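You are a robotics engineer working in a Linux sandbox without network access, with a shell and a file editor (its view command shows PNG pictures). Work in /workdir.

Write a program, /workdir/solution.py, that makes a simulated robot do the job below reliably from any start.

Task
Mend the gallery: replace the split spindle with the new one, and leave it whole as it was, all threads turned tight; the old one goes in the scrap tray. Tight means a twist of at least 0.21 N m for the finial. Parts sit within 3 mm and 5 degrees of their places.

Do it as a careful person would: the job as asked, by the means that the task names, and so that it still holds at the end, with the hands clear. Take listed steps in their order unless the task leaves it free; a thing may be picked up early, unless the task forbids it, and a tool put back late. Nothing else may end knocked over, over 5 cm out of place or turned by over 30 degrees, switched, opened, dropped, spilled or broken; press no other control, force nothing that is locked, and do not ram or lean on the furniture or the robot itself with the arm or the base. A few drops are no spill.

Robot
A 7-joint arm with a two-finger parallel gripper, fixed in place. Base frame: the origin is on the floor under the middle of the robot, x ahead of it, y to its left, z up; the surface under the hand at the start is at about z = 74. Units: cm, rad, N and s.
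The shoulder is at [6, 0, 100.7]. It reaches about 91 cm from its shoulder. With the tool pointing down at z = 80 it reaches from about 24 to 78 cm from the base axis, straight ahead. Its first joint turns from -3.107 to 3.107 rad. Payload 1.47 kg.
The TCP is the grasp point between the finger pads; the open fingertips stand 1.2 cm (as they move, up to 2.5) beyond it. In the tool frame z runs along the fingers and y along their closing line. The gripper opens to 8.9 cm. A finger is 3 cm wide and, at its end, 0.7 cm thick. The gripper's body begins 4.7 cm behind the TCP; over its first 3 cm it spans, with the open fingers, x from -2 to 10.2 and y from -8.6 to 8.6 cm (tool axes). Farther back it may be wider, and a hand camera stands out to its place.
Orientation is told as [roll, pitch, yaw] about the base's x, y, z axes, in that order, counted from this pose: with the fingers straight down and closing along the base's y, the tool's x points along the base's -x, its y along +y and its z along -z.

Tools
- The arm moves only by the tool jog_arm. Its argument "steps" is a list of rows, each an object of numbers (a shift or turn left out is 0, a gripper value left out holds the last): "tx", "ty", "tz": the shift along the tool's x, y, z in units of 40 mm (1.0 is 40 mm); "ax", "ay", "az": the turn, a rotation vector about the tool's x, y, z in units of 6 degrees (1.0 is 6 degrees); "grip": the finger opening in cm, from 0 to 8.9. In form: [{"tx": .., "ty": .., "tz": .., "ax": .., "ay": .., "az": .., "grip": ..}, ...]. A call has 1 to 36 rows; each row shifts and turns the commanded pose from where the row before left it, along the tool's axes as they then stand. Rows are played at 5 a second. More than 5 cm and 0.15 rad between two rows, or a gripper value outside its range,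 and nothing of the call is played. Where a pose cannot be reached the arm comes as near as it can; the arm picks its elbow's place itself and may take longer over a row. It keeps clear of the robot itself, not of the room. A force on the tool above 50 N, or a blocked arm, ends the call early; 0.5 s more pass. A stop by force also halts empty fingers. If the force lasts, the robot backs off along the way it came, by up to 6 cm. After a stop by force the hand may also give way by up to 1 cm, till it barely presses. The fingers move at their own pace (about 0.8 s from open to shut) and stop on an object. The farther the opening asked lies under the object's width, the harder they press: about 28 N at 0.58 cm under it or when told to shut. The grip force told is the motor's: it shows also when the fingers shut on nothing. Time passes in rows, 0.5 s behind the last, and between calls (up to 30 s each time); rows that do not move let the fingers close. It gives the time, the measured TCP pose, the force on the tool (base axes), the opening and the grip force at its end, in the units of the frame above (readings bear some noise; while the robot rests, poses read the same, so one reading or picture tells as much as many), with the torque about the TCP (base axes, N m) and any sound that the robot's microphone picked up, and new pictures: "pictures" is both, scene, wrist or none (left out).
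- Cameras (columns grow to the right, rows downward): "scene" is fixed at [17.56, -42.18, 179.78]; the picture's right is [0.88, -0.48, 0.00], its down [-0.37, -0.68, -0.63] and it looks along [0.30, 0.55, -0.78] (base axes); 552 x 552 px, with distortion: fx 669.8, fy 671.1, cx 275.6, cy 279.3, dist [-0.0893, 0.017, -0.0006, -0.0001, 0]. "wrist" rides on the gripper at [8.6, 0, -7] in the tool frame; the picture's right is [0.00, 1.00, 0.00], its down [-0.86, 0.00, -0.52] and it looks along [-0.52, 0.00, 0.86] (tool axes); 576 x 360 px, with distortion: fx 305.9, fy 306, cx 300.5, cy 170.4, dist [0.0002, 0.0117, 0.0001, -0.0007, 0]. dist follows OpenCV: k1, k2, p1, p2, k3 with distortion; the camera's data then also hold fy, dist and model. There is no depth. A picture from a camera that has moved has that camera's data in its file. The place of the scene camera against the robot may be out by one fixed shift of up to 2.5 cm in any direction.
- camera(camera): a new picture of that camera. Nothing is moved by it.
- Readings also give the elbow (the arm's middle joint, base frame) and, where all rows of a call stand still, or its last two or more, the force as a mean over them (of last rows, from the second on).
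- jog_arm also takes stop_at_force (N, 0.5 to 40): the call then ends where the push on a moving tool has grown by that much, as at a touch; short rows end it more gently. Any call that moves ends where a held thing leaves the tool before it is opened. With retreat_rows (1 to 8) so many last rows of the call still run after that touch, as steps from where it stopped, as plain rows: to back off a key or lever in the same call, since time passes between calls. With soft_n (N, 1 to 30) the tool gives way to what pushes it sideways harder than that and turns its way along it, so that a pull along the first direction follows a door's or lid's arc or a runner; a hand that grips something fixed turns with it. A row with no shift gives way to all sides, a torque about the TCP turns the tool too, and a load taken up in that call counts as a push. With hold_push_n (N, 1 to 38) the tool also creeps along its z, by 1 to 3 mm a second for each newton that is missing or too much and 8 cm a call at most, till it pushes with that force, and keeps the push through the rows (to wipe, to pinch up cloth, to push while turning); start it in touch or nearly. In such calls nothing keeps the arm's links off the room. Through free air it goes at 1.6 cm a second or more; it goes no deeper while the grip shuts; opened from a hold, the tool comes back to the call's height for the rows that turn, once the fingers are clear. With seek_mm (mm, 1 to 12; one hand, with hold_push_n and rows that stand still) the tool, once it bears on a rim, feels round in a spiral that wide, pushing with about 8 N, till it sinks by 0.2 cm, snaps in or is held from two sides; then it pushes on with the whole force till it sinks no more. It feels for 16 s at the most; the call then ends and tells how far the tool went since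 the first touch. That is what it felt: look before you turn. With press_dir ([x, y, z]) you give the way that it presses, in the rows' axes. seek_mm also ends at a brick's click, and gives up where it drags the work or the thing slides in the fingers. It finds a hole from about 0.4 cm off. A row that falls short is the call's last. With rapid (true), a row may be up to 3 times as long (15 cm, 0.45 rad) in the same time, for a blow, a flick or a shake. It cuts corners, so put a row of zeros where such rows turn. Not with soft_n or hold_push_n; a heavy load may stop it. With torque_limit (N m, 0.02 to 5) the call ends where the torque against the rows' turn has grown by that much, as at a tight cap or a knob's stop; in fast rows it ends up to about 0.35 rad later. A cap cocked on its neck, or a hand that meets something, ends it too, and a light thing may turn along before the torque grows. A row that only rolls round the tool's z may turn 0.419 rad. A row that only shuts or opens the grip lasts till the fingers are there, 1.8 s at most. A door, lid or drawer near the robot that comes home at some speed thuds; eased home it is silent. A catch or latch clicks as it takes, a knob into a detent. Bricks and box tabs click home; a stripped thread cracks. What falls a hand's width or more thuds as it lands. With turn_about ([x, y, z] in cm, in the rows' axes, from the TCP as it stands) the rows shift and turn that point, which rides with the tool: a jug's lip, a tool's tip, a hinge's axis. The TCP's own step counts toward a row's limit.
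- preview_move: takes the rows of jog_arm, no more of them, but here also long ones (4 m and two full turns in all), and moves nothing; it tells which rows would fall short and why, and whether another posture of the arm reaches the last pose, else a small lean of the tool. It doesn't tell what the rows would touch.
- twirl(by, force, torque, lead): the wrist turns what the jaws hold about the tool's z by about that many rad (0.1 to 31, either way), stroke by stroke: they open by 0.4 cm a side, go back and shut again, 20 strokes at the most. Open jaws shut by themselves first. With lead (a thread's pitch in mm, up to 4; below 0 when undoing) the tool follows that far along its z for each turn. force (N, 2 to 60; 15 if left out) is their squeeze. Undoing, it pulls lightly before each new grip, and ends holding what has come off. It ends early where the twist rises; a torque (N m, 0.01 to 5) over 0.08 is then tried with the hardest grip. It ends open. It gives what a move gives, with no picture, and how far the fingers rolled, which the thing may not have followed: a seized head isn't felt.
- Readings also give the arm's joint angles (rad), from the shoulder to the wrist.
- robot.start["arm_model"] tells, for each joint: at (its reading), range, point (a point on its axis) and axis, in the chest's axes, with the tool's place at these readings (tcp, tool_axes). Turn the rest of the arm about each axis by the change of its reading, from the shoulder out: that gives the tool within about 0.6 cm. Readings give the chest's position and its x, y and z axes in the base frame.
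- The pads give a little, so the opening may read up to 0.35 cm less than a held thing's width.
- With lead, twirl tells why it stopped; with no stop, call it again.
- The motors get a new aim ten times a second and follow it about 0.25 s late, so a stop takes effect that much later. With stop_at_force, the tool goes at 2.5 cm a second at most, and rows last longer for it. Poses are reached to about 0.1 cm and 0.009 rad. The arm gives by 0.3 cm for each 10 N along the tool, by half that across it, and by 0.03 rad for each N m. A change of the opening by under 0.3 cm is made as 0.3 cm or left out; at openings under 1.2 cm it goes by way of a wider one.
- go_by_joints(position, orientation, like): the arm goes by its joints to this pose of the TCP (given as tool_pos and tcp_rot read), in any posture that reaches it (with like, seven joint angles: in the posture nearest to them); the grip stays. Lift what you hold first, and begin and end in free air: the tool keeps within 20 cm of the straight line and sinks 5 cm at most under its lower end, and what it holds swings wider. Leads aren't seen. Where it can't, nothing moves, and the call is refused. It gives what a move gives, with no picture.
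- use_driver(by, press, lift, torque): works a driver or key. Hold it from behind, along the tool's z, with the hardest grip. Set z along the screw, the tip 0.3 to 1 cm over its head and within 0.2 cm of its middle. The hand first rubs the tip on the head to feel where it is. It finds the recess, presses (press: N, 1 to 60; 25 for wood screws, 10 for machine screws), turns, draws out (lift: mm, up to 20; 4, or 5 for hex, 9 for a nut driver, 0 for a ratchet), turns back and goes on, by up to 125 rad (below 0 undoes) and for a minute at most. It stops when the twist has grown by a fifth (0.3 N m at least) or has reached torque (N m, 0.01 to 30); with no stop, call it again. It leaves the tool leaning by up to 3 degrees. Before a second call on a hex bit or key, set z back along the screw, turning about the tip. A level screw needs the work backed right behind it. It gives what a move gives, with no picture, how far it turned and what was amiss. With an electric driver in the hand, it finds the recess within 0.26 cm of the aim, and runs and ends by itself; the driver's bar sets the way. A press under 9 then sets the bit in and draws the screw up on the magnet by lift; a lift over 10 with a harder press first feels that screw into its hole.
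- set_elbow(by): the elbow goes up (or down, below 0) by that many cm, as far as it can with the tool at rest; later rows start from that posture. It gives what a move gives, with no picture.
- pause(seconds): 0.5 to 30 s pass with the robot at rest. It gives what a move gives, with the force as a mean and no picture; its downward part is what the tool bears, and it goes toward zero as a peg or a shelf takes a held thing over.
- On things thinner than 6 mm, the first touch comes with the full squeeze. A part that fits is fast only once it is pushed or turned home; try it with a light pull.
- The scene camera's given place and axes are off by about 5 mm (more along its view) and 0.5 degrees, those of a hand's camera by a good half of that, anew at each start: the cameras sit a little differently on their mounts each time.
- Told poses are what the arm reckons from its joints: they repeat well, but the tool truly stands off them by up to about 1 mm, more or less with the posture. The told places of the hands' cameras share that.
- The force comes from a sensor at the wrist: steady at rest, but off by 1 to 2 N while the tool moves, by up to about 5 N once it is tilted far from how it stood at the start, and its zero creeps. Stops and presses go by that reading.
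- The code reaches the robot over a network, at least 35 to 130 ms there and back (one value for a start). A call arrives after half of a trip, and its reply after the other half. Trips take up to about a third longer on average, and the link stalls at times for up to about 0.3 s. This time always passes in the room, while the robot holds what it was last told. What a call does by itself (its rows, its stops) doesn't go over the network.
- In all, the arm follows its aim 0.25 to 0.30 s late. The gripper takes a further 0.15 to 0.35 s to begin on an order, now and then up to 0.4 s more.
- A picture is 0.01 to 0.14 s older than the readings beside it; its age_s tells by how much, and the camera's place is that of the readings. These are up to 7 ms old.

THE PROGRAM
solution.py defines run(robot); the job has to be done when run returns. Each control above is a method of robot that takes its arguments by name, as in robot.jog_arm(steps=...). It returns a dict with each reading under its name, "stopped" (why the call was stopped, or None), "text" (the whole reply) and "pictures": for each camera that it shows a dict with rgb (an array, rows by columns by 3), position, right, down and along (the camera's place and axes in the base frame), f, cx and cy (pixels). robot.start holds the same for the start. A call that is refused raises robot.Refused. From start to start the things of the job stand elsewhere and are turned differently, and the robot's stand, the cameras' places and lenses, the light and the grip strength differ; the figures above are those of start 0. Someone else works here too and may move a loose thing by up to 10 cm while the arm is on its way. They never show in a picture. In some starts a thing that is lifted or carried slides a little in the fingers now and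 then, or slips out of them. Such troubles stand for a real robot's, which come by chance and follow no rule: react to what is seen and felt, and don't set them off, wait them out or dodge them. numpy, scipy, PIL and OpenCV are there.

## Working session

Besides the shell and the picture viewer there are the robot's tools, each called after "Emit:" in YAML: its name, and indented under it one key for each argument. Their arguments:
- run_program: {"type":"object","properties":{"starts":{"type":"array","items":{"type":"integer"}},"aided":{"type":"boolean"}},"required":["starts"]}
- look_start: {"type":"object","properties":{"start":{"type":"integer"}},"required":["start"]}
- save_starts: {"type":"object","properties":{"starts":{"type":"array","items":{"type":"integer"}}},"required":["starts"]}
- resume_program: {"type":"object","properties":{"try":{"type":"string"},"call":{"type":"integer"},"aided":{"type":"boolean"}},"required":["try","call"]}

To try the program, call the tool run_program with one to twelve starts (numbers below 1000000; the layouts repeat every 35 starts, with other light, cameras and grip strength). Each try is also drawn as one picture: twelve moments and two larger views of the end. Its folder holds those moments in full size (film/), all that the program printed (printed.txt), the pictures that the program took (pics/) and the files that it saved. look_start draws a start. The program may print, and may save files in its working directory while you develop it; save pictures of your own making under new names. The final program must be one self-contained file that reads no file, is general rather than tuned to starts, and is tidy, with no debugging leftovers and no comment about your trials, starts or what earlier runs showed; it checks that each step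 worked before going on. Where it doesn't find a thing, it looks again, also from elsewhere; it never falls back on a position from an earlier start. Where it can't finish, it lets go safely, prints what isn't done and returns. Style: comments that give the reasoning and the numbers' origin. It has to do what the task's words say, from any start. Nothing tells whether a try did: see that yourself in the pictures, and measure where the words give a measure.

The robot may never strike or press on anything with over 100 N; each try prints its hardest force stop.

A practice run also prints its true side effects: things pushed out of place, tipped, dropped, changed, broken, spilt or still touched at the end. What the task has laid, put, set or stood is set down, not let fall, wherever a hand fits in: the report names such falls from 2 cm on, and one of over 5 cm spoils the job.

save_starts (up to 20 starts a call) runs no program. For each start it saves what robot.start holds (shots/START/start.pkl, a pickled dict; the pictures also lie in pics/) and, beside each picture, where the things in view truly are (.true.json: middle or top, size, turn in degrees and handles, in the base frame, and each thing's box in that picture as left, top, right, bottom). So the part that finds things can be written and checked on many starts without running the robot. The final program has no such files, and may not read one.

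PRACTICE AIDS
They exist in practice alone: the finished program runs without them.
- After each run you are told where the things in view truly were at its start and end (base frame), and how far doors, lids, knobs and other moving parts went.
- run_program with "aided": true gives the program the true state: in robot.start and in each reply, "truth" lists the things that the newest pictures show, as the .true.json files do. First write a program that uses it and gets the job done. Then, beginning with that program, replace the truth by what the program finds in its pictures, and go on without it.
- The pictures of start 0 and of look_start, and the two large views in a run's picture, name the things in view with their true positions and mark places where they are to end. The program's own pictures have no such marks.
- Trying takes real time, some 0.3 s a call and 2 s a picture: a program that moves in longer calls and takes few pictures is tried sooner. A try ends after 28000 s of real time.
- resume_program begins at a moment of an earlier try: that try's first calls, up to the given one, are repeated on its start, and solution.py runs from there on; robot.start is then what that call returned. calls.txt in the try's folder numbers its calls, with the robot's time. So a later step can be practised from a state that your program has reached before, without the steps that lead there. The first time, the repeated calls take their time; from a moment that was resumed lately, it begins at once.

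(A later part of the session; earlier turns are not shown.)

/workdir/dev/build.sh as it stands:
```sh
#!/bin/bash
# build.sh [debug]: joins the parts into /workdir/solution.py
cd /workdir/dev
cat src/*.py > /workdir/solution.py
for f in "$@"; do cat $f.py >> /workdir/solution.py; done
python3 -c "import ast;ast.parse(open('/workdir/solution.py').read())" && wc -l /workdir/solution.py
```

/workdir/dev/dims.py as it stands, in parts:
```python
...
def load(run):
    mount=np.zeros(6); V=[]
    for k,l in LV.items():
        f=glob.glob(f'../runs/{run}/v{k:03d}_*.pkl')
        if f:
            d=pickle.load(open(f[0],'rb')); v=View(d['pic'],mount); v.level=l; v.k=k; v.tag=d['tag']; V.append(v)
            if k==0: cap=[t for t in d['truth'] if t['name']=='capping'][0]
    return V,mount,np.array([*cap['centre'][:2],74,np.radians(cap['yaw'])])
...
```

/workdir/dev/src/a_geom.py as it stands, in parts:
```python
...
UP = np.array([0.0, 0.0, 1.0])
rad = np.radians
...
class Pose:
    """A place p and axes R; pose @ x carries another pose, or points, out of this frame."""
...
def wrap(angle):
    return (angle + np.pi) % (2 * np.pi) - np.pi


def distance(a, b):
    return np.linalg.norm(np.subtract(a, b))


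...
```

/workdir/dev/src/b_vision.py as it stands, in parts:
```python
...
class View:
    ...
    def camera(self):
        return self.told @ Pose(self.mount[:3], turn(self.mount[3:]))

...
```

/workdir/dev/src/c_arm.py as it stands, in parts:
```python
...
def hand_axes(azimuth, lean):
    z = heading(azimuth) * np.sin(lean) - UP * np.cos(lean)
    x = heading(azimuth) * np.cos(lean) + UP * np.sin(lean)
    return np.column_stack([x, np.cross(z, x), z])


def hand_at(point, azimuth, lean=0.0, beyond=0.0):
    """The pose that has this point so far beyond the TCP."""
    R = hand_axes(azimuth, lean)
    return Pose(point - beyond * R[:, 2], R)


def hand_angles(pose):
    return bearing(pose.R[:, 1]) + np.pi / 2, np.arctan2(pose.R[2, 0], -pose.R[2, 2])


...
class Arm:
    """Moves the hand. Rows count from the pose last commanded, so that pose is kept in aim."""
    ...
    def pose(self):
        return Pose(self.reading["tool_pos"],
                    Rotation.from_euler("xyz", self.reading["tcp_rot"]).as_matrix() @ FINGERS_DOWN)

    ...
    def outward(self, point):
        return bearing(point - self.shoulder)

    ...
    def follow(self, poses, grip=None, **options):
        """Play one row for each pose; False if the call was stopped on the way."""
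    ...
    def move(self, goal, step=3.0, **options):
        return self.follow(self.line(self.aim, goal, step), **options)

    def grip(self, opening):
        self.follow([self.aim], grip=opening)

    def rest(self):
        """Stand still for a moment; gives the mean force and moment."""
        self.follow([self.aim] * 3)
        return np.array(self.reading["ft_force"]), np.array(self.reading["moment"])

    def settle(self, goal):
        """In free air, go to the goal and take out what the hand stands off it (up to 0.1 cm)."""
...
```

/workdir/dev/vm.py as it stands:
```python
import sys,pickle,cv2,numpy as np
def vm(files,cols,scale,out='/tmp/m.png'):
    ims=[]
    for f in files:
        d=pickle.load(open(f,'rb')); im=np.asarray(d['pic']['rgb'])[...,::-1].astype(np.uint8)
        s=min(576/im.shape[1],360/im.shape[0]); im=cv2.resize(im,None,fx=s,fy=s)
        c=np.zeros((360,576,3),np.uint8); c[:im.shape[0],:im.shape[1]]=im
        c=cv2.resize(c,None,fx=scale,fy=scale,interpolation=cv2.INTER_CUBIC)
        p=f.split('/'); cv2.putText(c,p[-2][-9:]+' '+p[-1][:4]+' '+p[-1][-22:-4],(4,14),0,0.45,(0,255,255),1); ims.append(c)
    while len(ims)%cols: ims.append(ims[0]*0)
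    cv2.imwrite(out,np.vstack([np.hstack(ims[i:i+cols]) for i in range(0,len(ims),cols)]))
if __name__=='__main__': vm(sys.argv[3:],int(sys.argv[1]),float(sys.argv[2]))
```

```bash
cd /workdir/runs; grep -n "> tighten" 015_start12/log.txt 015_start7/log.txt; sed -n '/> tighten/,+12p' 015_start12/log.txt | head -30 | cut -c1-210; grep -B12 "> tighten" 015_start7/log.txt | tail -14 | cut -c1-330;  python3 - <<'E'
import pickle,glob
d=pickle.load(open(sorted(glob.glob('/workdir/runs/015_start12/v*.pkl'))[-1],'rb'))
print([t for t in d['truth'] if t['name']=='finial'][0])
E
grep -n twirl /workdir/runs/*/calls.txt | head -5; grep -h -i "twirl\|rolled" /workdir/runs/0*/printed.txt | head -20 | cut -c1-300
```

```text
015_start12/log.txt:496:> tighten finial 354 604.900
015_start12/log.txt:704:> tighten finial 498 818.600
015_start7/log.txt:546:> tighten finial 395 733.800
015_start7/log.txt:727:> tighten finial 517 878.700
> tighten finial 354 604.900
  #355 jog_arm 1  606.100 [62.98, 6.03, 87.36] F [-0.1, -0.1, -1.0] M [0.04, -0.03, -0.03] gap 3.750 0.100 q [0.4, 0.5, -0.4, 1.7, 0.2, 1.0, -0.2] 
  #356 jog_arm 6  608.000 [62.9, 5.99, 87.4] F [-0.2, -0.1, -1.1] M [0.04, -0.05, -0.02] gap 3.750 0.000 q [0.1, 0.4, 0.0, 1.8, -0.0, 1.0, -2.5] 
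  #357 jog_arm 3  609.200 [62.95, 6.03, 87.39] F [-0.2, -0.2, -0.9] M [0.05, -0.04, -0.02] gap 3.750 0.100 q [0.1, 0.4, 0.0, 1.7, -0.0, 1.0, -2.5] 
  #358 jog_arm 1  610.700 [62.97, 6.03, 87.41] F [0.0, 0.2, -0.5] M [-0.11, -0.01, -0.05] gap 2.750 28.300 q [0.1, 0.4, 0.0, 1.7, -0.0, 1.0, -2.5] 
  #359 jog_arm 3  611.900 [62.97, 6.03, 87.41] F [0.1, 0.3, -0.5] M [-0.12, 0.04, -0.03] gap 2.750 27.700 q [0.1, 0.4, 0.0, 1.7, -0.0, 1.0, -2.5] 
NOTE twist -0.010 ([63.0, 6.0, 85.7], 64.0, 0)
  #360 jog_arm 1  612.800 [62.96, 6.03, 87.41] F [-0.4, -0.4, -0.8] M [0.14, -0.09, 0.09] gap 2.750 27.300 q [0.1, 0.4, 0.0, 1.7, -0.0, 1.0, -2.5] 
  #361 jog_arm 3  614.000 [62.96, 6.03, 87.41] F [-0.2, -0.3, -0.6] M [0.22, -0.1, 0.03] gap 2.750 27.800 q [0.1, 0.4, 0.0, 1.7, -0.0, 1.0, -2.5] 
NOTE twist 0.050 ([63.0, 6.0, 85.7], 64.0, 0)
  #362 jog_arm 1  614.900 [62.96, 6.04, 87.41] F [-0.4, 0.0, -0.8] M [0.0, -0.04, 0.03] gap 2.730 27.800 q [0.1, 0.4, 0.0, 1.7, -0.0, 1.0, -2.4] 
  #363 jog_arm 3  616.100 [62.96, 6.03, 87.41] F [-0.3, 0.1, -0.8] M [-0.03, -0.04, -0.13] gap 2.730 27.500 q [0.1, 0.4, 0.0, 1.7, -0.0, 1.0, -2.4] 
NOTE twist -0.110 ([63.0, 6.0, 85.7], 64.0, 0)
> tighten finial 498 818.600
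  #499 jog_arm 1  820.000 [63.0, 36.0, 87.3] F [0.0, 0.2, -0.8] M [0.0, -0.01, -0.02] gap 3.750 0.100 q [0.5, 0.8, 0.0, 1.1, -0.0, 1.2, 0.1] 
  #500 jog_arm 7  822.100 [62.96, 36.0, 87.26] F [-0.2, -0.1, -0.9] M [0.04, -0.04, -0.02] gap 3.750 0.100 q [0.3, 0.9, 0.5, 1.1, -0.4, 1.2, -2.3] 
  #501 jog_arm 3  823.300 [63.02, 36.02, 87.31] F [-0.1, 0.0, -0.8] M [0.03, -0.04, -0.03] gap 3.750 0.000 q [0.3, 0.9, 0.5, 1.1, -0.4, 1.2, -2.3] 
  #502 jog_arm 1  824.800 [63.01, 36.02, 87.32] F [-1.0, -1.1, 0.2] M [-0.01, 0.02, -0.04] gap 2.730 28.300 q [0.3, 0.9, 0.5, 1.1, -0.4, 1.2, -2.3] 
  #503 jog_arm 3  826.000 [63.01, 36.02, 87.32] F [0.2, 0.2, -0.9] M [0.23, -0.14, 0.04] gap 2.730 27.900 q [0.3, 0.9, 0.5, 1.1, -0.4, 1.2, -2.3] 
NOTE twist 0.070 ([63.0, 36.0, 85.7], 52.0, 0)
  #504 jog_arm 1  826.900 [63.01, 36.02, 87.32] F [0.8, 0.8, -0.9] M [0.03, -0.07, 0.09] gap 2.730 27.700 q [0.3, 0.9, 0.5, 1.1, -0.4, 1.2, -2.3] 
  #505 jog_arm 3  828.100 [63.01, 36.02, 87.32] F [0.5, 0.5, -0.8] M [0.14, -0.09, 0.08] gap 2.730 27.700 q [0.3, 0.9, 0.5, 1.1, -0.4, 1.2, -2.3] 
NOTE twist 0.110 ([63.0, 36.0, 85.7], 51.0, 0)
  #506 jog_arm 1  829.000 [63.02, 36.02, 87.32] F [-0.9, -0.8, -0.1] M [-0.12, 0.04, 0.06] gap 2.730 27.900 q [0.3, 0.9, 0.5, 1.1, -0.4, 1.2, -2.3] 
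  #507 jog_arm 3  830.300 [63.02, 36.01, 87.32] F [-0.1, 0.0, -1.1] M [0.27, -0.13, 0.09] gap 2.730 28.200 q [0.3, 0.9, 0.5, 1.1, -0.4, 1.2, -2.3] 
NOTE twist 0.120 ([63.0, 36.0, 85.7], 49.0, 0)
--
NOTE insert 0.660 ([77.1, 2.0, 87.0], -27.0, 0)
INSERT finial 0.660
  #510 jog_arm 1  866.600 [76.98, 1.81, 89.1] F [0.7, 0.0, -0.3] M [0.04, 0.11, 0.04] gap 2.750 27.700 q [-0.4, 0.9, 0.7, 1.1, -0.2, 1.1, -1.1] 
  #511 jog_arm 1  867.500 [77.02, 1.95, 89.1] F [0.9, 0.1, -0.3] M [0.02, 0.14, 0.05] gap 2.750 27.800 q [-0.4, 0.9, 0.7, 1.1, -0.2, 1.1, -1.1] 
  #512 jog_arm 3  868.800 [77.02, 1.95, 89.11] F [0.7, 0.1, -0.2] M [0.02, 0.12, 0.04] gap 2.750 27.900 q [-0.4, 0.9, 0.7, 1.1, -0.2, 1.1, -1.1] 
  #513 jog_arm 1  869.700 [77.02, 1.95, 89.11] F [0.8, 0.1, -0.4] M [0.03, 0.13, 0.05] gap 2.750 27.700 q [-0.4, 0.9, 0.7, 1.1, -0.2, 1.1, -1.1] 
  #514 jog_arm 3  871.000 [77.02, 1.95, 89.11] F [0.7, 0.1, -0.2] M [0.01, 0.12, 0.04] gap 2.750 28.000 q [-0.4, 0.9, 0.7, 1.1, -0.2, 1.1, -1.1] 
  #515 jog_arm 1  871.800 [77.02, 1.95, 89.11] F [0.8, 0.1, -0.4] M [0.03, 0.13, 0.04] gap 2.750 28.000 q [-0.4, 0.9, 0.7, 1.1, -0.2, 1.1, -1.1] 
  #516 jog_arm 8 {'stop_at_force': 3} 873.900 [76.94, 1.87, 87.99] F [0.7, -0.2, 0.3] M [0.04, 0.08, 0.02] gap 2.750 28.400 q [-0.4, 0.9, 0.7, 1.1, -0.2, 1.1, -1.1] ["stopped in row 7: the force on the tool changed by as much as was asked; the commanded pose now lies on the row's line, as far along as the tool got"]
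NOTE insert 0.000 ([77.1, 2.1, 86.3], -28.0, 0)
  #517 jog_arm 17 {'torque_limit': 0.1} 878.700 [76.95, 2.38, 87.96] F [-1.0, -1.1, 0.1] M [0.06, -0.11, 0.05] gap 2.750 28.100 q [0.2, 0.8, -0.1, 1.1, -0.3, 1.1, 1.3] ['stopped in row 17: the torque grew by the amount asked; the commanded pose is now the measured one']
NOTE screw 0.350 ([77.1, 2.1, 86.3], -154.0, 0)
> tighten finial 517 878.700
{'name': 'finial', 'centre': [63.0, 36.0, 85.7], 'size': [2.8, 2.7, 3.9], 'yaw': 33.0, 'tilt': 0, 'foot_top_z': [83.8, 87.7]}
/workdir/runs/004_start0/calls.txt:25:25 93.6 s twirl
/workdir/runs/005_start0/calls.txt:25:25 93.6 s twirl
/workdir/runs/005_start0/calls.txt:26:26 157.0 s twirl
/workdir/runs/005_start0/calls.txt:28:28 216.8 s twirl
/workdir/runs/006_start0/calls.txt:25:25 93.6 s twirl
twirl t 93.6 p [53.0, 16.07, 87.16] rot [-0.016, -0.002, 0.012] F [-0.1, 0.0, -0.3] M [0.0, -0.01, 0.0] gap 4.08 gf 0.0 q [-0.124, 0.23, 0.48, 2.073, -0.159, 0.873, -2.707]  
     ['mean force: [-0.06, 0.03, -0.24]', 'fingers rolled: -15.708', 'strokes: 6']
twirl t 157.0 p [52.97, 16.04, 87.47] rot [0.007, -0.007, 0.023] F [-0.1, 0.1, -0.3] M [0.0, -0.01, -0.01] gap 4.08 gf 0.0 q [-0.117, 0.215, 0.464, 2.084, -0.12, 0.86, -2.749]  
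     ['mean force: [-0.01, -0.06, -0.24]', 'fingers rolled: -12.566', 'strokes: 5']
twirl t 216.8 p [53.01, 16.01, 88.17] rot [0.002, 0.002, 0.021] F [-0.3, 0.3, -0.4] M [-0.02, 0.01, 0.0] gap 2.76 gf 28.1 q [-0.103, 0.208, 0.449, 2.066, -0.112, 0.892, -2.752] STOP it has come off its thread and is still held
     ['fingers rolled: -12.566', 'strokes: 5', 'stopped: it has come off its thread and is still held']
twirl t 315.4 p [53.01, 46.01, 87.38] rot [0.002, 0.007, 0.525] F [0.2, -0.1, -0.3] M [0.03, 0.03, -0.01] gap 3.96 gf 0.1  
     ['fingers rolled: -15.533', 'strokes: 6']
twirl t 378.1 p [53.04, 46.04, 87.71] rot [-0.011, 0.01, 0.709] F [0.4, 0.4, -0.4] M [-0.07, 0.05, 0.0] gap 4.04 gf 0.2  
     ['fingers rolled: -12.741', 'strokes: 5']
twirl t 424.6 p [52.98, 46.05, 88.42] rot [-0.016, 0.007, 0.709] F [0.4, 0.3, -0.2] M [-0.05, 0.01, 0.01] gap 2.68 gf 27.2 STOP it has come off its thread and is still held
     ['fingers rolled: -9.425', 'strokes: 4', 'stopped: it has come off its thread and is still held']
twirl t 702.7 p [52.97, 16.1, 86.98] rot [-0.01, -0.002, -0.017] F [-0.3, 0.3, -0.2] M [-0.04, -0.06, 0.0] gap 4.04 gf 0.0  
     ['fingers rolled: 18.85', 'strokes: 7']
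twirl t 766.2 p [52.99, 16.01, 86.66] rot [0.002, 0.003, -0.023] F [0.2, 0.2, -0.1] M [-0.02, 0.01, 0.01] gap 4.04 gf 0.1  
     ['fingers rolled: 15.708', 'strokes: 6']
twirl t 792.6 p [53.0, 16.04, 86.53] rot [0.005, 0.0, 1.044] F [0.2, 0.1, 0.0] M [0.0, -0.01, 0.02] gap 4.04 gf 0.0 STOP the twist at the wrist rose to the torque asked for
     ['fingers rolled: 2.409', 'strokes: 3', 'stopped: the twist at the wrist rose to the torque asked for']
```

```bash
cd /workdir/dev; cat > exp_head.py <<'E'
np.set_printoptions(precision=2, suppress=True, linewidth=200)
def yaw_of(robot, arm):
    r = robot.camera(camera='wrist')
    t = min([t for t in r['truth'] if t['name'] == 'finial'], key=lambda t: distance(t['centre'], arm.pose.p))
    return t['yaw'], t['centre'][2]
def mkarm(robot):
    import pickle
    st = pickle.load(open('/workdir/shots/12/start.pkl', 'rb'))
    for k in ('arm_model',):
        robot.start.setdefault(k, st[k])
    return Arm(robot)
E
cat > exp1.py <<'E'
def run(robot):
    arm = mkarm(robot)
    print(yaw_of(robot, arm))
    for tq in (0.15, 0.21, 0.25, 0.3, 0.3, 0.35, 0.4, 0.5):
        r = robot.twirl(by=2.0, force=60, torque=tq, lead=1)
        arm.reading = r
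        print(tq, r['t'], [l for l in r['text'].split('\n') if l.split(':')[0] not in ('t','tool_pos','tcp_rot','ft_force','moment','finger_gap','grip_force','joint angles','elbow','chest position','chest axes','pictures','mean force')], r['tool_pos'], r['finger_gap'], yaw_of(robot, arm))
E
./build.sh exp_head exp1
```

```text
1161 /workdir/solution.py
```

Emit:
resume_program:
  try: "015_start12"
  call: 355
  aided: true

```text
start 12: the program ran to its end; ended at 768 s after 17 calls; force stops 0; side effects: none; picture: runs/016_start12/film.png
truly, at the start (base frame, cm): spindle middle [63.0, 31.0, 78.5], turned -90.0 degrees; spindle middle [63.0, 26.0, 78.5], turned -90.0 degrees; spindle middle [63.0, 21.0, 78.5], turned -90.0 degrees; spindle middle [61.7, 52.0, 78.7], turned -96.0 degrees; spindle middle [63.0, 11.0, 78.5], turned -90.0 degrees; top rail middle [63.0, 21.0, 82.0], turned -90.0 degrees; capping middle [63.0, 21.0, 83.2], turned -90.0 degrees; finial middle [63.0, 36.0, 85.7], turned -90.0 degrees; finial middle [63.0, 6.0, 85.7], turned -90.0 degrees; split spindle middle [63.0, 16.0, 78.5], turned -90.0 degrees; scrap tray top [67.0, -9.0, 74.4], turned -90.0 degrees
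truly, at the end (base frame, cm): spindle middle [63.0, 31.0, 78.5], turned -90.0 degrees; spindle middle [63.0, 26.0, 78.5], turned -90.0 degrees; spindle middle [63.0, 21.0, 78.5], turned -90.0 degrees; spindle middle [63.0, 16.0, 78.5], turned -139.0 degrees; spindle middle [63.0, 11.0, 78.5], turned -90.0 degrees; top rail middle [63.0, 21.0, 82.0], turned -90.0 degrees; capping middle [63.0, 21.0, 83.2], turned -90.0 degrees; finial middle [50.9, 37.9, 75.9], turned -92.0 degrees; finial middle [63.0, 6.0, 85.7], turned 32.0 degrees; split spindle middle [65.4, -9.0, 75.3], turned -90.0 degrees; scrap tray top [67.0, -9.0, 74.4], turned -90.0 degrees; scrap tray middle [67.0, -9.0, 75.7], turned -90.0 degrees; leaflet middle [97.8, 21.5, 87.3], turned -103.0 degrees
(64.0, 85.7)
0.15 619.9 ['fingers rolled: 0.017', 'strokes: 2', 'stopped: the twist at the wrist rose to the torque asked for'] [62.99, 6.02, 87.35] 4.05 (57.0, 85.7)
0.21 633.8 ['fingers rolled: 0.017', 'strokes: 2', 'stopped: the twist at the wrist rose to the torque asked for'] [63.0, 6.02, 87.33] 4.05 (55.0, 85.7)
0.25 643.6 ['fingers rolled: 2.007', 'strokes: 2'] [62.94, 6.08, 87.34] 4.0 (53.0, 85.7)
0.3 668.5 ['fingers rolled: 1.082', 'strokes: 3', 'stopped: the twist at the wrist rose to the torque asked for'] [62.96, 5.96, 87.26] 4.08 (33.0, 85.7)
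0.3 687.4 ['fingers rolled: 2.007', 'strokes: 2'] [63.01, 5.99, 87.19] 3.95 (33.0, 85.7)
0.35 722.6 ['fingers rolled: 1.676', 'strokes: 3', 'stopped: the twist at the wrist rose to the torque asked for'] [63.0, 6.03, 87.13] 4.08 (33.0, 85.7)
0.4 741.3 ['fingers rolled: 2.007', 'strokes: 2'] [63.02, 6.04, 87.03] 4.08 (32.0, 85.7)
0.5 767.5 ['fingers rolled: 2.007', 'strokes: 3'] [62.95, 6.0, 86.99] 4.05 (32.0, 85.7)
```

```bash
cd /workdir/dev; cat > exp1.py <<'E'
def run(robot):
    arm = mkarm(robot)
    ball = np.array([63.0, 6.0, 86.3]); az0 = arm.outward(ball)
    def swing(a, b, step, beyond=1.0, dz=0.0, **o):
        n = int(np.ceil(abs(b - a) / step))
        ok = arm.follow([hand_at(ball + dz * UP, x, 0, beyond) for x in np.linspace(a, b, n + 1)[1:]], **o)
        return b if ok else a + wrap(hand_angles(arm.aim)[0] - a)
    def goto(a, beyond=1.0):
        arm.grip(3.8); arm.aim = arm.pose; arm.move(hand_at(ball, a, 0, beyond)); arm.settle(hand_at(ball, a, 0, beyond))
    def loosen():
        y = yaw_of(robot, arm)[0]
        goto(az0); arm.grip(0); swing(az0, az0 + rad(85 - y), 0.2)
        return yaw_of(robot, arm)[0]
    print('loose', loosen())
    out = []
    for T in (0.04, 0.06, 0.08, 0.1, 0.12, 0.14, 0.16, 0.18, 0.2, 0.22, 0.24, 0.26, 0.28, 0.3):
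        goto(az0 + 0.5); arm.grip(0); m0 = arm.rest()[1][2]
        a = swing(az0 + 0.5, az0 - 0.2, 0.02, torque_limit=T)
        out.append((T, round(m0, 2), round(np.degrees(az0 + 0.5 - a)), bool(arm.reading['stopped']), arm.reading['moment'][2], yaw_of(robot, arm)[0]))
    print(out)
    for name, step, beyond in (('fast', 0.4, 1.0), ('mid', 0.13, 1.0), ('slow', 0.04, 1.0), ('b0', 0.13, 0.0), ('b-.8', 0.13, -0.05), ('b1.9', 0.13, 1.9), ('fast', 0.4, 1.0), ('mid', 0.13, 1.0)):
        ys = [loosen()]
        for k in range(3):
            goto(az0 + 0.7, beyond); arm.grip(0); swing(az0 + 0.7, az0 - 0.7, step, beyond)
            ys.append((yaw_of(robot, arm)[0], arm.gap))
        print(name, ys)
E
./build.sh exp_head exp1
```

```text
1180 /workdir/solution.py
```

Emit:
resume_program:
  try: "015_start12"
  call: 355
  aided: true

```text
start 12: the program ran to its end; ended at 1216 s after 493 calls; force stops 0; side effects: gallery finial2 is still touched; picture: runs/017_start12/film.png
truly, at the start (base frame, cm): spindle middle [63.0, 31.0, 78.5], turned -90.0 degrees; spindle middle [63.0, 26.0, 78.5], turned -90.0 degrees; spindle middle [63.0, 21.0, 78.5], turned -90.0 degrees; spindle middle [61.7, 52.0, 78.7], turned -96.0 degrees; spindle middle [63.0, 11.0, 78.5], turned -90.0 degrees; top rail middle [63.0, 21.0, 82.0], turned -90.0 degrees; capping middle [63.0, 21.0, 83.2], turned -90.0 degrees; finial middle [63.0, 36.0, 85.7], turned -90.0 degrees; finial middle [63.0, 6.0, 85.7], turned -90.0 degrees; split spindle middle [63.0, 16.0, 78.5], turned -90.0 degrees; scrap tray top [67.0, -9.0, 74.4], turned -90.0 degrees
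truly, at the end (base frame, cm): spindle middle [63.0, 31.0, 78.5], turned -90.0 degrees; spindle middle [63.0, 26.0, 78.5], turned -90.0 degrees; spindle middle [63.0, 21.0, 78.5], turned -90.0 degrees; spindle middle [63.0, 16.0, 78.5], turned -139.0 degrees; spindle middle [63.0, 11.0, 78.5], turned -90.0 degrees; top rail middle [63.0, 21.0, 82.0], turned -90.0 degrees; capping middle [63.0, 20.9, 83.2], turned -90.0 degrees; finial middle [50.9, 37.9, 75.9], turned -92.0 degrees; finial middle [63.0, 6.0, 85.7], turned -2.0 degrees; split spindle middle [65.4, -9.0, 75.3], turned -90.0 degrees; scrap tray top [67.0, -9.0, 74.4], turned -90.0 degrees; scrap tray middle [67.0, -9.0, 75.7], turned -90.0 degrees; leaflet middle [97.8, 21.5, 87.3], turned -103.0 degrees
loose 85.0
[(0.04, np.float64(0.01), 18, True, -0.03, 67.0), (0.06, np.float64(0.04), 0, True, -0.01, 67.0), (0.08, np.float64(0.02), 2, True, -0.12, 64.0), (0.1, np.float64(0.02), 0, True, -0.04, 63.0), (0.12, np.float64(0.08), 0, True, -0.08, 62.0), (0.14, np.float64(0.03), 0, True, -0.16, 61.0), (0.16, np.float64(0.09), 1, True, -0.2, 60.0), (0.18, np.float64(-0.04), 1, True, -0.19, 60.0), (0.2, np.float64(-0.02), 1, True, -0.17, 60.0), (0.22, np.float64(-0.11), 1, True, -0.19, 60.0), (0.24, np.float64(0.0), 4, True, -0.03, 58.0), (0.26, np.float64(-0.06), 8, True, -0.11, 56.0), (0.28, np.float64(-0.11), 29, True, 0.05, 35.0), (0.3, np.float64(0.03), 40, False, 0.09, 34.0)]
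fast [80.0, (33.0, 2.75), (32.0, 2.75), (32.0, 2.75)]
mid [80.0, (56.0, 2.75), (33.0, 2.75), (33.0, 2.75)]
slow [80.0, (35.0, 2.75), (34.0, 2.75), (33.0, 2.75)]
b0 [80.0, (32.0, 2.73), (20.0, 2.67), (17.0, 2.67)]
b-.8 [17.0, (7.0, 2.73), (2.0, 2.73), (-2.0, 2.73)]
b1.9 [-2.0, (-2.0, 2.75), (-2.0, 2.75), (-2.0, 2.75)]
fast [-2.0, (-2.0, 2.73), (-2.0, 2.73), (-2.0, 2.73)]
mid [-2.0, (-2.0, 2.73), (-2.0, 2.73), (-2.0, 2.73)]
```

```bash
cd /workdir/dev; cat > exp1.py <<'E'
def run(robot):
    arm = mkarm(robot)
    ball = np.array([63.0, 6.0, 86.35]); az0 = arm.outward(ball)
    def yaw():
        return min([t for t in arm.reading['truth'] if t['name'] == 'finial'], key=lambda t: distance(t['centre'], arm.pose.p))['yaw']
    def goto(a, beyond=0.0):
        arm.grip(3.8); arm.aim = arm.pose; arm.move(hand_at(ball, a, 0, beyond)); arm.settle(hand_at(ball, a, 0, beyond))
    robot.camera(camera='wrist')
    def creep(a, da, n):
        goto(a); z = arm.rest()[1][2]; arm.grip(0); out = []
        for k in range(n):
            a += da; arm.follow([hand_at(ball, a, 0, 0.0)])
            m = arm.reading['moment']; out.append(f"{100*(m[2]-z):.0f}@{yaw():.0f}")
        print(da, 'gap', arm.gap, arm.reading['ft_force'], ' '.join(out))
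    creep(az0, 0.03, 30)
    creep(az0 + 1, -0.02, 110)
    creep(az0 + 1, -0.02, 50)
    creep(az0 - 1, 0.02, 110)
    arm.grip(4)
E
./build.sh exp_head exp1; grep -n -m3 -B1 "NOTE gripped" /workdir/runs/015_start12/log.txt | cut -c1-150
```

```text
1173 /workdir/solution.py
44-  #28 jog_arm 1  47.800 [62.99, 6.03, 87.31] F [0.3, 0.2, 0.0] M [-0.1, -0.04, 0.01] gap 2.730 27.100 q [0.4, 0.4, -0.3, 1.7, 0.2, 1.0, 2.4] 
45:NOTE gripped ([63.0, 6.0, 85.7], -90.0, 0)
--
117-  #83 jog_arm 1  155.000 [62.98, 36.02, 87.37] F [1.9, 0.3, -0.7] M [0.01, 0.07, 0.01] gap 2.730 27.600 q [0.5, 0.8, 0.2, 1.1, -0.1, 1.2, 2.6] 
118:NOTE gripped ([63.0, 36.0, 85.7], -90.0, 0)
--
189-  #138 jog_arm 1  260.900 [62.94, 20.94, 85.26] F [0.2, -0.4, -0.3] M [0.07, 0.02, -0.03] gap 4.000 28.100 q [-0.3, 0.7, 0.8, 1.6, -0.6, 1.1, -0.9
190:NOTE gripped ([63.0, 21.0, 83.2], -90.0, 0)
```

Emit:
resume_program:
  try: "015_start12"
  call: 355
  aided: true

```text
start 12: the program ran to its end; ended at 904 s after 335 calls; force stops 0; side effects: none; picture: runs/018_start12/film.png
truly, at the start (base frame, cm): spindle middle [63.0, 31.0, 78.5], turned -90.0 degrees; spindle middle [63.0, 26.0, 78.5], turned -90.0 degrees; spindle middle [63.0, 21.0, 78.5], turned -90.0 degrees; spindle middle [61.7, 52.0, 78.7], turned -96.0 degrees; spindle middle [63.0, 11.0, 78.5], turned -90.0 degrees; top rail middle [63.0, 21.0, 82.0], turned -90.0 degrees; capping middle [63.0, 21.0, 83.2], turned -90.0 degrees; finial middle [63.0, 36.0, 85.7], turned -90.0 degrees; finial middle [63.0, 6.0, 85.7], turned -90.0 degrees; split spindle middle [63.0, 16.0, 78.5], turned -90.0 degrees; scrap tray top [67.0, -9.0, 74.4], turned -90.0 degrees
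truly, at the end (base frame, cm): spindle middle [63.0, 31.0, 78.5], turned -90.0 degrees; spindle middle [63.0, 26.0, 78.5], turned -90.0 degrees; spindle middle [63.0, 21.0, 78.5], turned -90.0 degrees; spindle middle [63.0, 16.0, 78.5], turned -139.0 degrees; spindle middle [63.0, 11.0, 78.5], turned -90.0 degrees; top rail middle [63.0, 21.0, 82.0], turned -90.0 degrees; capping middle [63.0, 21.0, 83.2], turned -90.0 degrees; finial middle [50.9, 37.9, 75.9], turned -92.0 degrees; finial middle [63.0, 6.0, 85.8], turned 101.0 degrees; split spindle middle [65.4, -9.0, 75.3], turned -90.0 degrees; scrap tray top [67.0, -9.0, 74.4], turned -90.0 degrees; scrap tray middle [67.0, -9.0, 75.7], turned -90.0 degrees; leaflet middle [97.8, 21.5, 87.3], turned -103.0 degrees
0.03 gap 2.73 [-1.0, -0.3, 2.0] -3@66 1@67 -3@69 -3@71 -3@72 -3@74 -4@76 -3@78 -3@79 -3@81 -3@83 -3@84 -3@86 -4@88 -2@89 -3@91 -3@93 -3@95 -2@97 -3@98 -4@100 -3@101 -4@103 -4@105 -3@106 -4@108 -3@110 -4@111 -3@113 -4@114
-0.02 gap 2.73 [0.1, 0.2, -1.0] 4@113 1@112 3@111 2@110 0@109 3@108 2@106 3@105 2@104 4@103 4@102 4@101 3@100 5@98 4@97 5@96 4@95 5@94 5@93 6@92 6@91 8@89 7@88 9@87 8@86 10@85 9@84 13@82 9@81 8@80 9@79 8@78 11@77 9@76 7@74 8@73 8@72 7@71 6@70 8@69 7@68 9@66 9@65 10@64 8@63 10@62 8@61 9@60 10@58 9@57 10@56 9@55 11@54 9@53 9@51 9@50 7@49 8@48 18@47 16@46 22@45 17@44 24@43 23@42 21@41 17@40 26@40 20@39 18@38 18@37 19@36 21@34 22@33 13@32 20@31 21@30 22@29 24@28 34@28 33@28 26@28 32@28 26@28 21@28 25@28 14@28 22@28 21@28 16@28 20@28 5@28 9@28 12@28 9@28 11@28 10@28 15@28 11@28 26@28 28@28 30@28 35@28 35@27 25@27 29@27 23@27 21@27 22@27 19@27 21@27
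-0.02 gap 2.73 [-0.2, -0.1, -1.3] 17@27 15@27 15@27 11@27 6@27 9@27 12@27 14@27 15@27 24@27 25@27 30@27 34@27 36@27 30@27 27@27 26@27 26@27 25@27 18@27 19@27 21@27 16@27 18@27 15@27 12@27 11@27 -1@27 5@27 11@27 13@27 19@27 19@27 26@27 31@27 25@26 37@26 32@26 27@26 27@26 27@26 24@26 15@26 16@26 20@26 13@26 18@26 16@26 14@26 12@26
0.02 gap 2.67 [2.6, 1.5, -1.4] -24@26 -21@26 -32@26 -34@26 -32@26 -29@26 -29@26 -23@27 -27@27 -22@27 -20@27 -18@27 -19@27 -19@27 -11@27 -13@27 -15@27 -11@27 -10@27 -10@27 -11@27 -12@27 -18@27 -21@27 -23@27 -32@27 -32@27 -28@27 -32@27 -24@28 -29@28 -20@28 -24@28 -22@28 -24@28 -16@29 -18@30 -19@31 -15@31 -21@32 -16@33 -20@34 -18@35 -15@36 -17@36 -19@37 -16@38 -16@38 -15@38 -15@39 -11@39 -8@39 -8@39 -13@39 -14@39 -14@40 -16@41 -16@42 -13@42 -14@43 -20@44 -18@45 -11@47 -5@48 -7@49 -2@50 -9@51 -7@52 -11@53 -7@55 -6@56 -4@57 -5@58 -4@59 -5@60 -4@62 -4@63 -4@64 -3@65 -3@66 -2@67 -2@69 -3@70 -2@71 -3@72 -3@73 -3@74 -3@75 -4@76 -3@77 -3@79 -3@80 -3@81 -2@82 -3@83 -3@84 -2@86 -2@87 -2@88 -3@89 -3@90 -3@91 -3@93 -2@94 -2@95 -3@96 -3@97 -3@98 -3@99 -2@101
```

```bash
cd /workdir/dev; cat > exp1.py <<'E'
def run(robot):
    arm = mkarm(robot)
    ball = np.array([63.0, 6.0, 86.3]); az0 = arm.outward(ball)
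    robot.camera(camera='wrist')
    def yaw():
        return min([t for t in arm.reading['truth'] if t['name'] == 'finial'], key=lambda t: distance(t['centre'], arm.pose.p))['yaw']
    def H(a, lean, b, x):
        R = hand_axes(a, rad(lean)); return Pose(ball - R @ (x, 0, b), R)
    def swing(a, e, step, c):
        n = int(np.ceil(abs(e - a) / step))
        arm.follow([H(x, *c) for x in np.linspace(a, e, n + 1)[1:]])
    def goto(a, c):
        arm.grip(3.8); arm.aim = arm.pose; arm.move(H(a, *c) + 0.6 * UP); arm.settle(H(a, *c))
    def loosen():
        for k in range(8):
            y = yaw()
            if y > 65: break
            c = (0, 0.0, 0); goto(az0, c); arm.grip(0); swing(az0, az0 + rad(85 - y), 0.2, c)
        return k, yaw()
    for c in ((0, 0.75, 0), (0, 0.5, 0), (0, 0.25, 0), (24, 1.0, 0), (24, 0.55, 0), (24, 0.2, -0.8), (24, 0.5, -0.8), (0, 1.0, -0.9), (0, 0.1, 0), (0, 0.0, 0)):
        ys = [loosen()]
        for k in range(4):
            goto(az0 + 0.6 - 0.13 * k, c); arm.grip(0); swing(az0 + 0.6 - 0.13 * k, az0 - 0.6, 0.12, c)
            ys.append((yaw(), arm.gap))
        print(c, ys)
    arm.grip(4)
E
./build.sh exp_head exp1
```

```text
1180 /workdir/solution.py
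```

Emit:
resume_program:
  try: "015_start12"
  call: 355
  aided: true

```text
start 12: the program ran to its end; ended at 1228 s after 465 calls; force stops 0; side effects: none; picture: runs/019_start12/film.png
truly, at the start (base frame, cm): spindle middle [63.0, 31.0, 78.5], turned -90.0 degrees; spindle middle [63.0, 26.0, 78.5], turned -90.0 degrees; spindle middle [63.0, 21.0, 78.5], turned -90.0 degrees; spindle middle [61.7, 52.0, 78.7], turned -96.0 degrees; spindle middle [63.0, 11.0, 78.5], turned -90.0 degrees; top rail middle [63.0, 21.0, 82.0], turned -90.0 degrees; capping middle [63.0, 21.0, 83.2], turned -90.0 degrees; finial middle [63.0, 36.0, 85.7], turned -90.0 degrees; finial middle [63.0, 6.0, 85.7], turned -90.0 degrees; split spindle middle [63.0, 16.0, 78.5], turned -90.0 degrees; scrap tray top [67.0, -9.0, 74.4], turned -90.0 degrees
truly, at the end (base frame, cm): spindle middle [63.0, 31.0, 78.5], turned -90.0 degrees; spindle middle [63.0, 26.0, 78.5], turned -90.0 degrees; spindle middle [63.0, 21.0, 78.5], turned -90.0 degrees; spindle middle [63.0, 16.0, 78.5], turned -139.0 degrees; spindle middle [63.0, 11.0, 78.5], turned -90.0 degrees; top rail middle [63.0, 21.0, 82.0], turned -90.0 degrees; capping middle [63.0, 20.9, 83.2], turned -90.0 degrees; finial middle [50.9, 37.9, 75.9], turned -92.0 degrees; finial middle [63.0, 6.0, 85.7], turned 14.0 degrees; split spindle middle [65.4, -9.0, 75.3], turned -90.0 degrees; scrap tray top [67.0, -9.0, 74.4], turned -90.0 degrees; scrap tray middle [67.0, -9.0, 75.7], turned -90.0 degrees; leaflet middle [97.8, 21.5, 87.3], turned -103.0 degrees
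(0, 0.75, 0) [(1, 85.0), (34.0, 2.75), (33.0, 2.75), (33.0, 2.75), (33.0, 2.75)]
(0, 0.5, 0) [(1, 80.0), (34.0, 2.75), (33.0, 2.73), (33.0, 2.75), (33.0, 2.73)]
(0, 0.25, 0) [(1, 80.0), (34.0, 2.73), (33.0, 2.73), (33.0, 2.73), (33.0, 2.73)]
(24, 1.0, 0) [(1, 81.0), (32.0, 2.75), (32.0, 2.75), (32.0, 2.75), (32.0, 2.75)]
(24, 0.55, 0) [(1, 80.0), (32.0, 2.73), (32.0, 2.73), (31.0, 2.73), (31.0, 2.73)]
(24, 0.2, -0.8) [(1, 80.0), (68.0, 2.73), (32.0, 2.73), (32.0, 2.73), (32.0, 2.73)]
(24, 0.5, -0.8) [(1, 81.0), (32.0, 2.73), (32.0, 2.73), (31.0, 2.73), (31.0, 2.73)]
(0, 1.0, -0.9) [(1, 82.0), (11.0, 2.75), (11.0, 2.75), (11.0, 2.75), (11.0, 2.75)]
(0, 0.1, 0) [(3, 77.0), (34.0, 2.73), (33.0, 2.73), (33.0, 2.73), (32.0, 2.73)]
(0, 0.0, 0) [(1, 83.0), (34.0, 2.73), (18.0, 2.73), (18.0, 2.73), (14.0, 2.73)]
```

```bash
cd /workdir/runs; for d in 015_*; do echo -n "$d "; grep -B1 "NOTE gripped" $d/log.txt | grep -o "gap [0-9.]* [0-9.]*" | awk '{printf "%s/%s ",$2,$3}'; echo; done; for s in 2 9 17 23; do grep -o "gf [0-9.]*" 011_start$s/printed.txt | sort | uniq -c | sort -rn | head -3 | tr '\n' ' '; echo; done; grep -h -A40 "> tighten" 015_start4/log.txt | grep -o "gap [0-9.]* [0-9.]*" | awk '{printf "%s/%s ",$2,$3}'
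```

```text
015_start1 2.710/28.000 2.760/28.000 4.010/28.000 3.000/27.700 1.560/27.800 1.510/28.200 3.000/27.800 3.000/27.800 4.010/28.000 2.710/27.800 2.690/28.000 
015_start10 2.680/27.800 2.720/28.100 4.010/28.000 3.000/28.000 1.560/27.600 1.560/27.600 3.000/28.100 
015_start11 2.680/28.000 2.720/28.000 
015_start12 2.730/27.100 2.730/27.600 4.000/28.100 3.000/28.000 1.550/28.100 1.550/28.500 3.000/27.500 4.000/27.600 2.730/27.500 2.730/28.100 
015_start13 2.710/20.900 2.710/21.200 
015_start23 2.760/27.600 2.760/27.700 
015_start3 2.750/21.200 2.720/21.200 4.000/20.600 3.010/21.300 1.570/20.800 1.570/20.900 3.010/21.400 4.000/20.600 2.690/21.400 2.720/20.700 
015_start4 2.760/28.100 2.760/28.200 4.000/28.100 3.000/28.400 1.560/27.800 1.520/27.900 3.000/28.100 4.000/28.300 2.760/27.800 2.720/27.800 
015_start5 2.720/28.300 2.720/27.700 
015_start6 2.730/27.900 2.760/27.900 3.990/28.000 3.000/27.900 1.560/27.500 1.560/27.900 
015_start7 2.730/28.200 2.730/28.100 4.000/28.300 2.990/27.800 1.570/27.300 1.570/27.800 2.990/28.200 4.000/28.200 2.670/28.400 2.750/27.500 
015_start8 2.750/28.000 2.750/28.000 4.000/28.000 3.000/28.200 1.570/27.600 1.570/28.100 3.000/27.900 4.000/28.300 2.750/27.800 2.750/27.900 




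3.760/0.000 3.760/0.100 3.760/0.100 2.760/27.700 2.760/27.900 2.760/28.000 2.760/27.900 2.760/28.000 2.760/28.300 2.760/27.600 2.760/28.100 2.760/28.000 2.760/28.400 2.760/28.100 2.760/27.600 2.760/27.800 2.760/27.900 2.720/27.600 2.720/27.600 2.720/28.300 2.720/27.800 2.720/27.400 2.720/28.500 2.680/27.800 2.680/27.700 2.680/28.100 2.680/27.800 2.680/28.400 3.680/0.100 3.680/0.100 3.680/0.000 2.680/28.300 2.680/28.100 2.680/27.800 2.680/27.900 2.680/27.700 2.680/27.400 2.680/28.000 2.680/28.100 2.680/28.300 2.680/27.900 2.680/28.000 2.680/27.700 2.680/27.900 2.720/27.400 2.720/28.000 2.720/27.900 2.720/28.200 2.720/27.700 2.720/27.900 2.720/28.000 2.720/28.300 2.720/27.800 2.720/28.200 2.720/27.400 2.760/27.900 
```

```bash
cd /workdir/runs; ls 015_start10/*.pkl | sed -n '30,40p'; grep -A14 "> put_on capping" 015_start10/log.txt | cut -c1-200; python3 ../dev/vm.py 3 1.0 $(ls 015_start10/*.pkl | sed -n '29,34p')
```

```text
015_start10/v029_put_on_take_plank_take_find_look_down_on.pkl
015_start10/v030_put_on_take_plank_take_find.pkl
015_start10/v031_put_on_take_plank_take_find_look_down_on.pkl
015_start10/v032_put_on_take_plank_take_find.pkl
015_start10/v033_put_on_take_plank_take_find_look_down_on.pkl
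015_start10/v034_put_on_take_plank_take_find.pkl
015_start10/v035_put_on_take_plank_take_find_look_down_on.pkl
015_start10/v036_put_on_take_plank_take_find.pkl
015_start10/v037_put_on_take_plank_take_find_look_down_on.pkl
015_start10/v038_put_on_take_plank_take_find.pkl
015_start10/v039_put_on_take_plank_take_find.pkl
> put_on capping 249 419.700
> take capping 249 419.700
> find capping 249 419.700
  #250 jog_arm 16  423.500 [36.3, -14.99, 90.64] F [-0.4, -0.2, 1.3] M [0.08, -0.04, 0.01] gap 8.870 0.100 q [-2.7, 0.8, 2.3, 2.7, -0.9, 0.9, 1.0] 
  #251 jog_arm 3  424.800 [36.31, -14.99, 90.64] F [-0.3, -0.3, 1.2] M [0.09, -0.03, 0.0] gap 8.870 0.100 q [-2.7, 0.8, 2.3, 2.7, -0.8, 0.9, 1.0] 
  #252 picture v029_put_on_take_plank_take_find_look_down_on
> spot capping 252 424.800
SPOT capping not seen
  #253 jog_arm 9  427.600 [32.28, -12.6, 101.68] F [-0.2, -0.2, 1.5] M [0.1, 0.04, 0.02] gap 8.870 0.100 q [-2.7, 1.5, 2.6, 2.8, -0.9, 1.3, 0.8] 
  #254 jog_arm 3  428.800 [32.29, -12.61, 101.68] F [-0.2, -0.3, 1.4] M [0.1, 0.05, 0.03] gap 8.870 0.000 q [-2.7, 1.5, 2.6, 2.8, -0.9, 1.3, 0.8] 
  #255 picture v030_put_on_take_plank_take_find
> spot capping 255 428.800
SPOT capping [ 35.32 -14.12  74.67] err [-0.08 -0.02  0.07] yaw -135.000 (-135.0, 0) agree 1.000
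  #256 jog_arm 9  431.400 [36.15, -14.93, 90.65] F [-0.8, -0.5, 1.3] M [0.12, -0.1, 0.02] gap 8.870 0.100 q [-2.6, 0.9, 2.2, 2.7, -1.0, 1.1, 1.1] 
  #257 jog_arm 3  432.700 [36.15, -14.93, 90.67] F [-0.8, -0.6, 1.3] M [0.13, -0.1, 0.03] gap 8.870 0.100 q [-2.6, 0.9, 2.2, 2.7, -1.0, 1.1, 1.1] 
--
> put_on capping 297 492.700
> take capping 297 492.700
> find capping 297 492.700
  #298 jog_arm 18  497.200 [35.86, -14.98, 90.62] F [-0.7, -0.3, 1.2] M [0.08, -0.09, 0.02] gap 8.870 0.100 q [-2.4, 1.2, 2.1, 2.7, -1.2, 1.3, 1.2] 
  #299 jog_arm 3  498.400 [35.87, -14.98, 90.65] F [-0.7, -0.2, 1.2] M [0.08, -0.09, 0.02] gap 8.870 0.100 q [-2.4, 1.2, 2.1, 2.7, -1.2, 1.3, 1.2] 
  #300 picture v046_put_on_take_plank_take_find_look_down_on
> spot capping 300 498.400
SPOT capping not seen
  #301 jog_arm 9  501.200 [31.87, -12.6, 101.65] F [-0.5, -0.5, 1.4] M [0.13, 0.0, 0.05] gap 8.870 0.000 q [-2.5, 1.6, 2.5, 2.8, -1.1, 1.5, 0.9] 
  #302 jog_arm 3  502.400 [31.89, -12.61, 101.65] F [-0.5, -0.3, 1.4] M [0.11, 0.0, 0.05] gap 8.870 0.000 q [-2.5, 1.6, 2.5, 2.8, -1.1, 1.5, 0.9] 
  #303 picture v047_put_on_take_plank_take_find
> spot capping 303 502.400
SPOT capping [ 35.3  -14.13  74.67] err [-0.1  -0.03  0.07] yaw -134.900 (-135.0, 0) agree 1.000
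  #304 jog_arm 9  505.000 [36.13, -14.84, 90.65] F [-0.7, -0.6, 1.3] M [0.13, -0.08, 0.02] gap 8.870 0.100 q [-2.3, 1.2, 2.1, 2.7, -1.2, 1.3, 1.2] 
  #305 jog_arm 3  506.200 [36.14, -14.85, 90.67] F [-0.7, -0.6, 1.2] M [0.13, -0.08, 0.03] gap 8.870 0.100 q [-2.3, 1.2, 2.1, 2.7, -1.2, 1.3, 1.2] 
--
> put_on capping 345 565.900
> take capping 345 565.900
> find capping 345 565.900
  #346 jog_arm 18  570.400 [35.86, -15.03, 90.65] F [-0.4, -0.5, 1.2] M [0.13, -0.05, 0.02] gap 8.870 0.000 q [-2.4, 1.2, 2.1, 2.7, -1.2, 1.3, 1.2] 
  #347 jog_arm 3  571.600 [35.87, -15.02, 90.66] F [-0.3, -0.5, 1.1] M [0.12, -0.03, 0.01] gap 8.870 0.000 q [-2.4, 1.2, 2.1, 2.7, -1.2, 1.3, 1.2] 
  #348 picture v063_put_on_take_plank_take_find_look_down_on
> spot capping 348 571.600
SPOT capping not seen
  #349 jog_arm 9  574.400 [31.88, -12.66, 101.68] F [-0.4, -0.4, 1.5] M [0.13, 0.02, 0.04] gap 8.870 0.100 q [-2.5, 1.6, 2.5, 2.8, -1.1, 1.5, 0.9] 
  #350 jog_arm 3  575.600 [31.89, -12.68, 101.68] F [-0.3, -0.4, 1.4] M [0.13, 0.03, 0.04] gap 8.870 0.100 q [-2.5, 1.6, 2.5, 2.8, -1.1, 1.5, 0.9] 
  #351 picture v064_put_on_take_plank_take_find
> spot capping 351 575.600
SPOT capping [ 35.32 -14.13  74.67] err [-0.08 -0.03  0.07] yaw -135.000 (-135.0, 0) agree 1.000
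  #352 jog_arm 9  578.200 [36.16, -14.84, 90.64] F [-0.2, -0.4, 1.0] M [0.1, -0.01, 0.0] gap 8.870 0.100 q [-2.3, 1.2, 2.1, 2.7, -1.2, 1.3, 1.2] 
  #353 jog_arm 3  579.500 [36.17, -14.85, 90.65] F [-0.1, -0.3, 0.9] M [0.08, 0.01, 0.0] gap 8.870 0.100 q [-2.4, 1.2, 2.1, 2.7, -1.2, 1.3, 1.2] 
```

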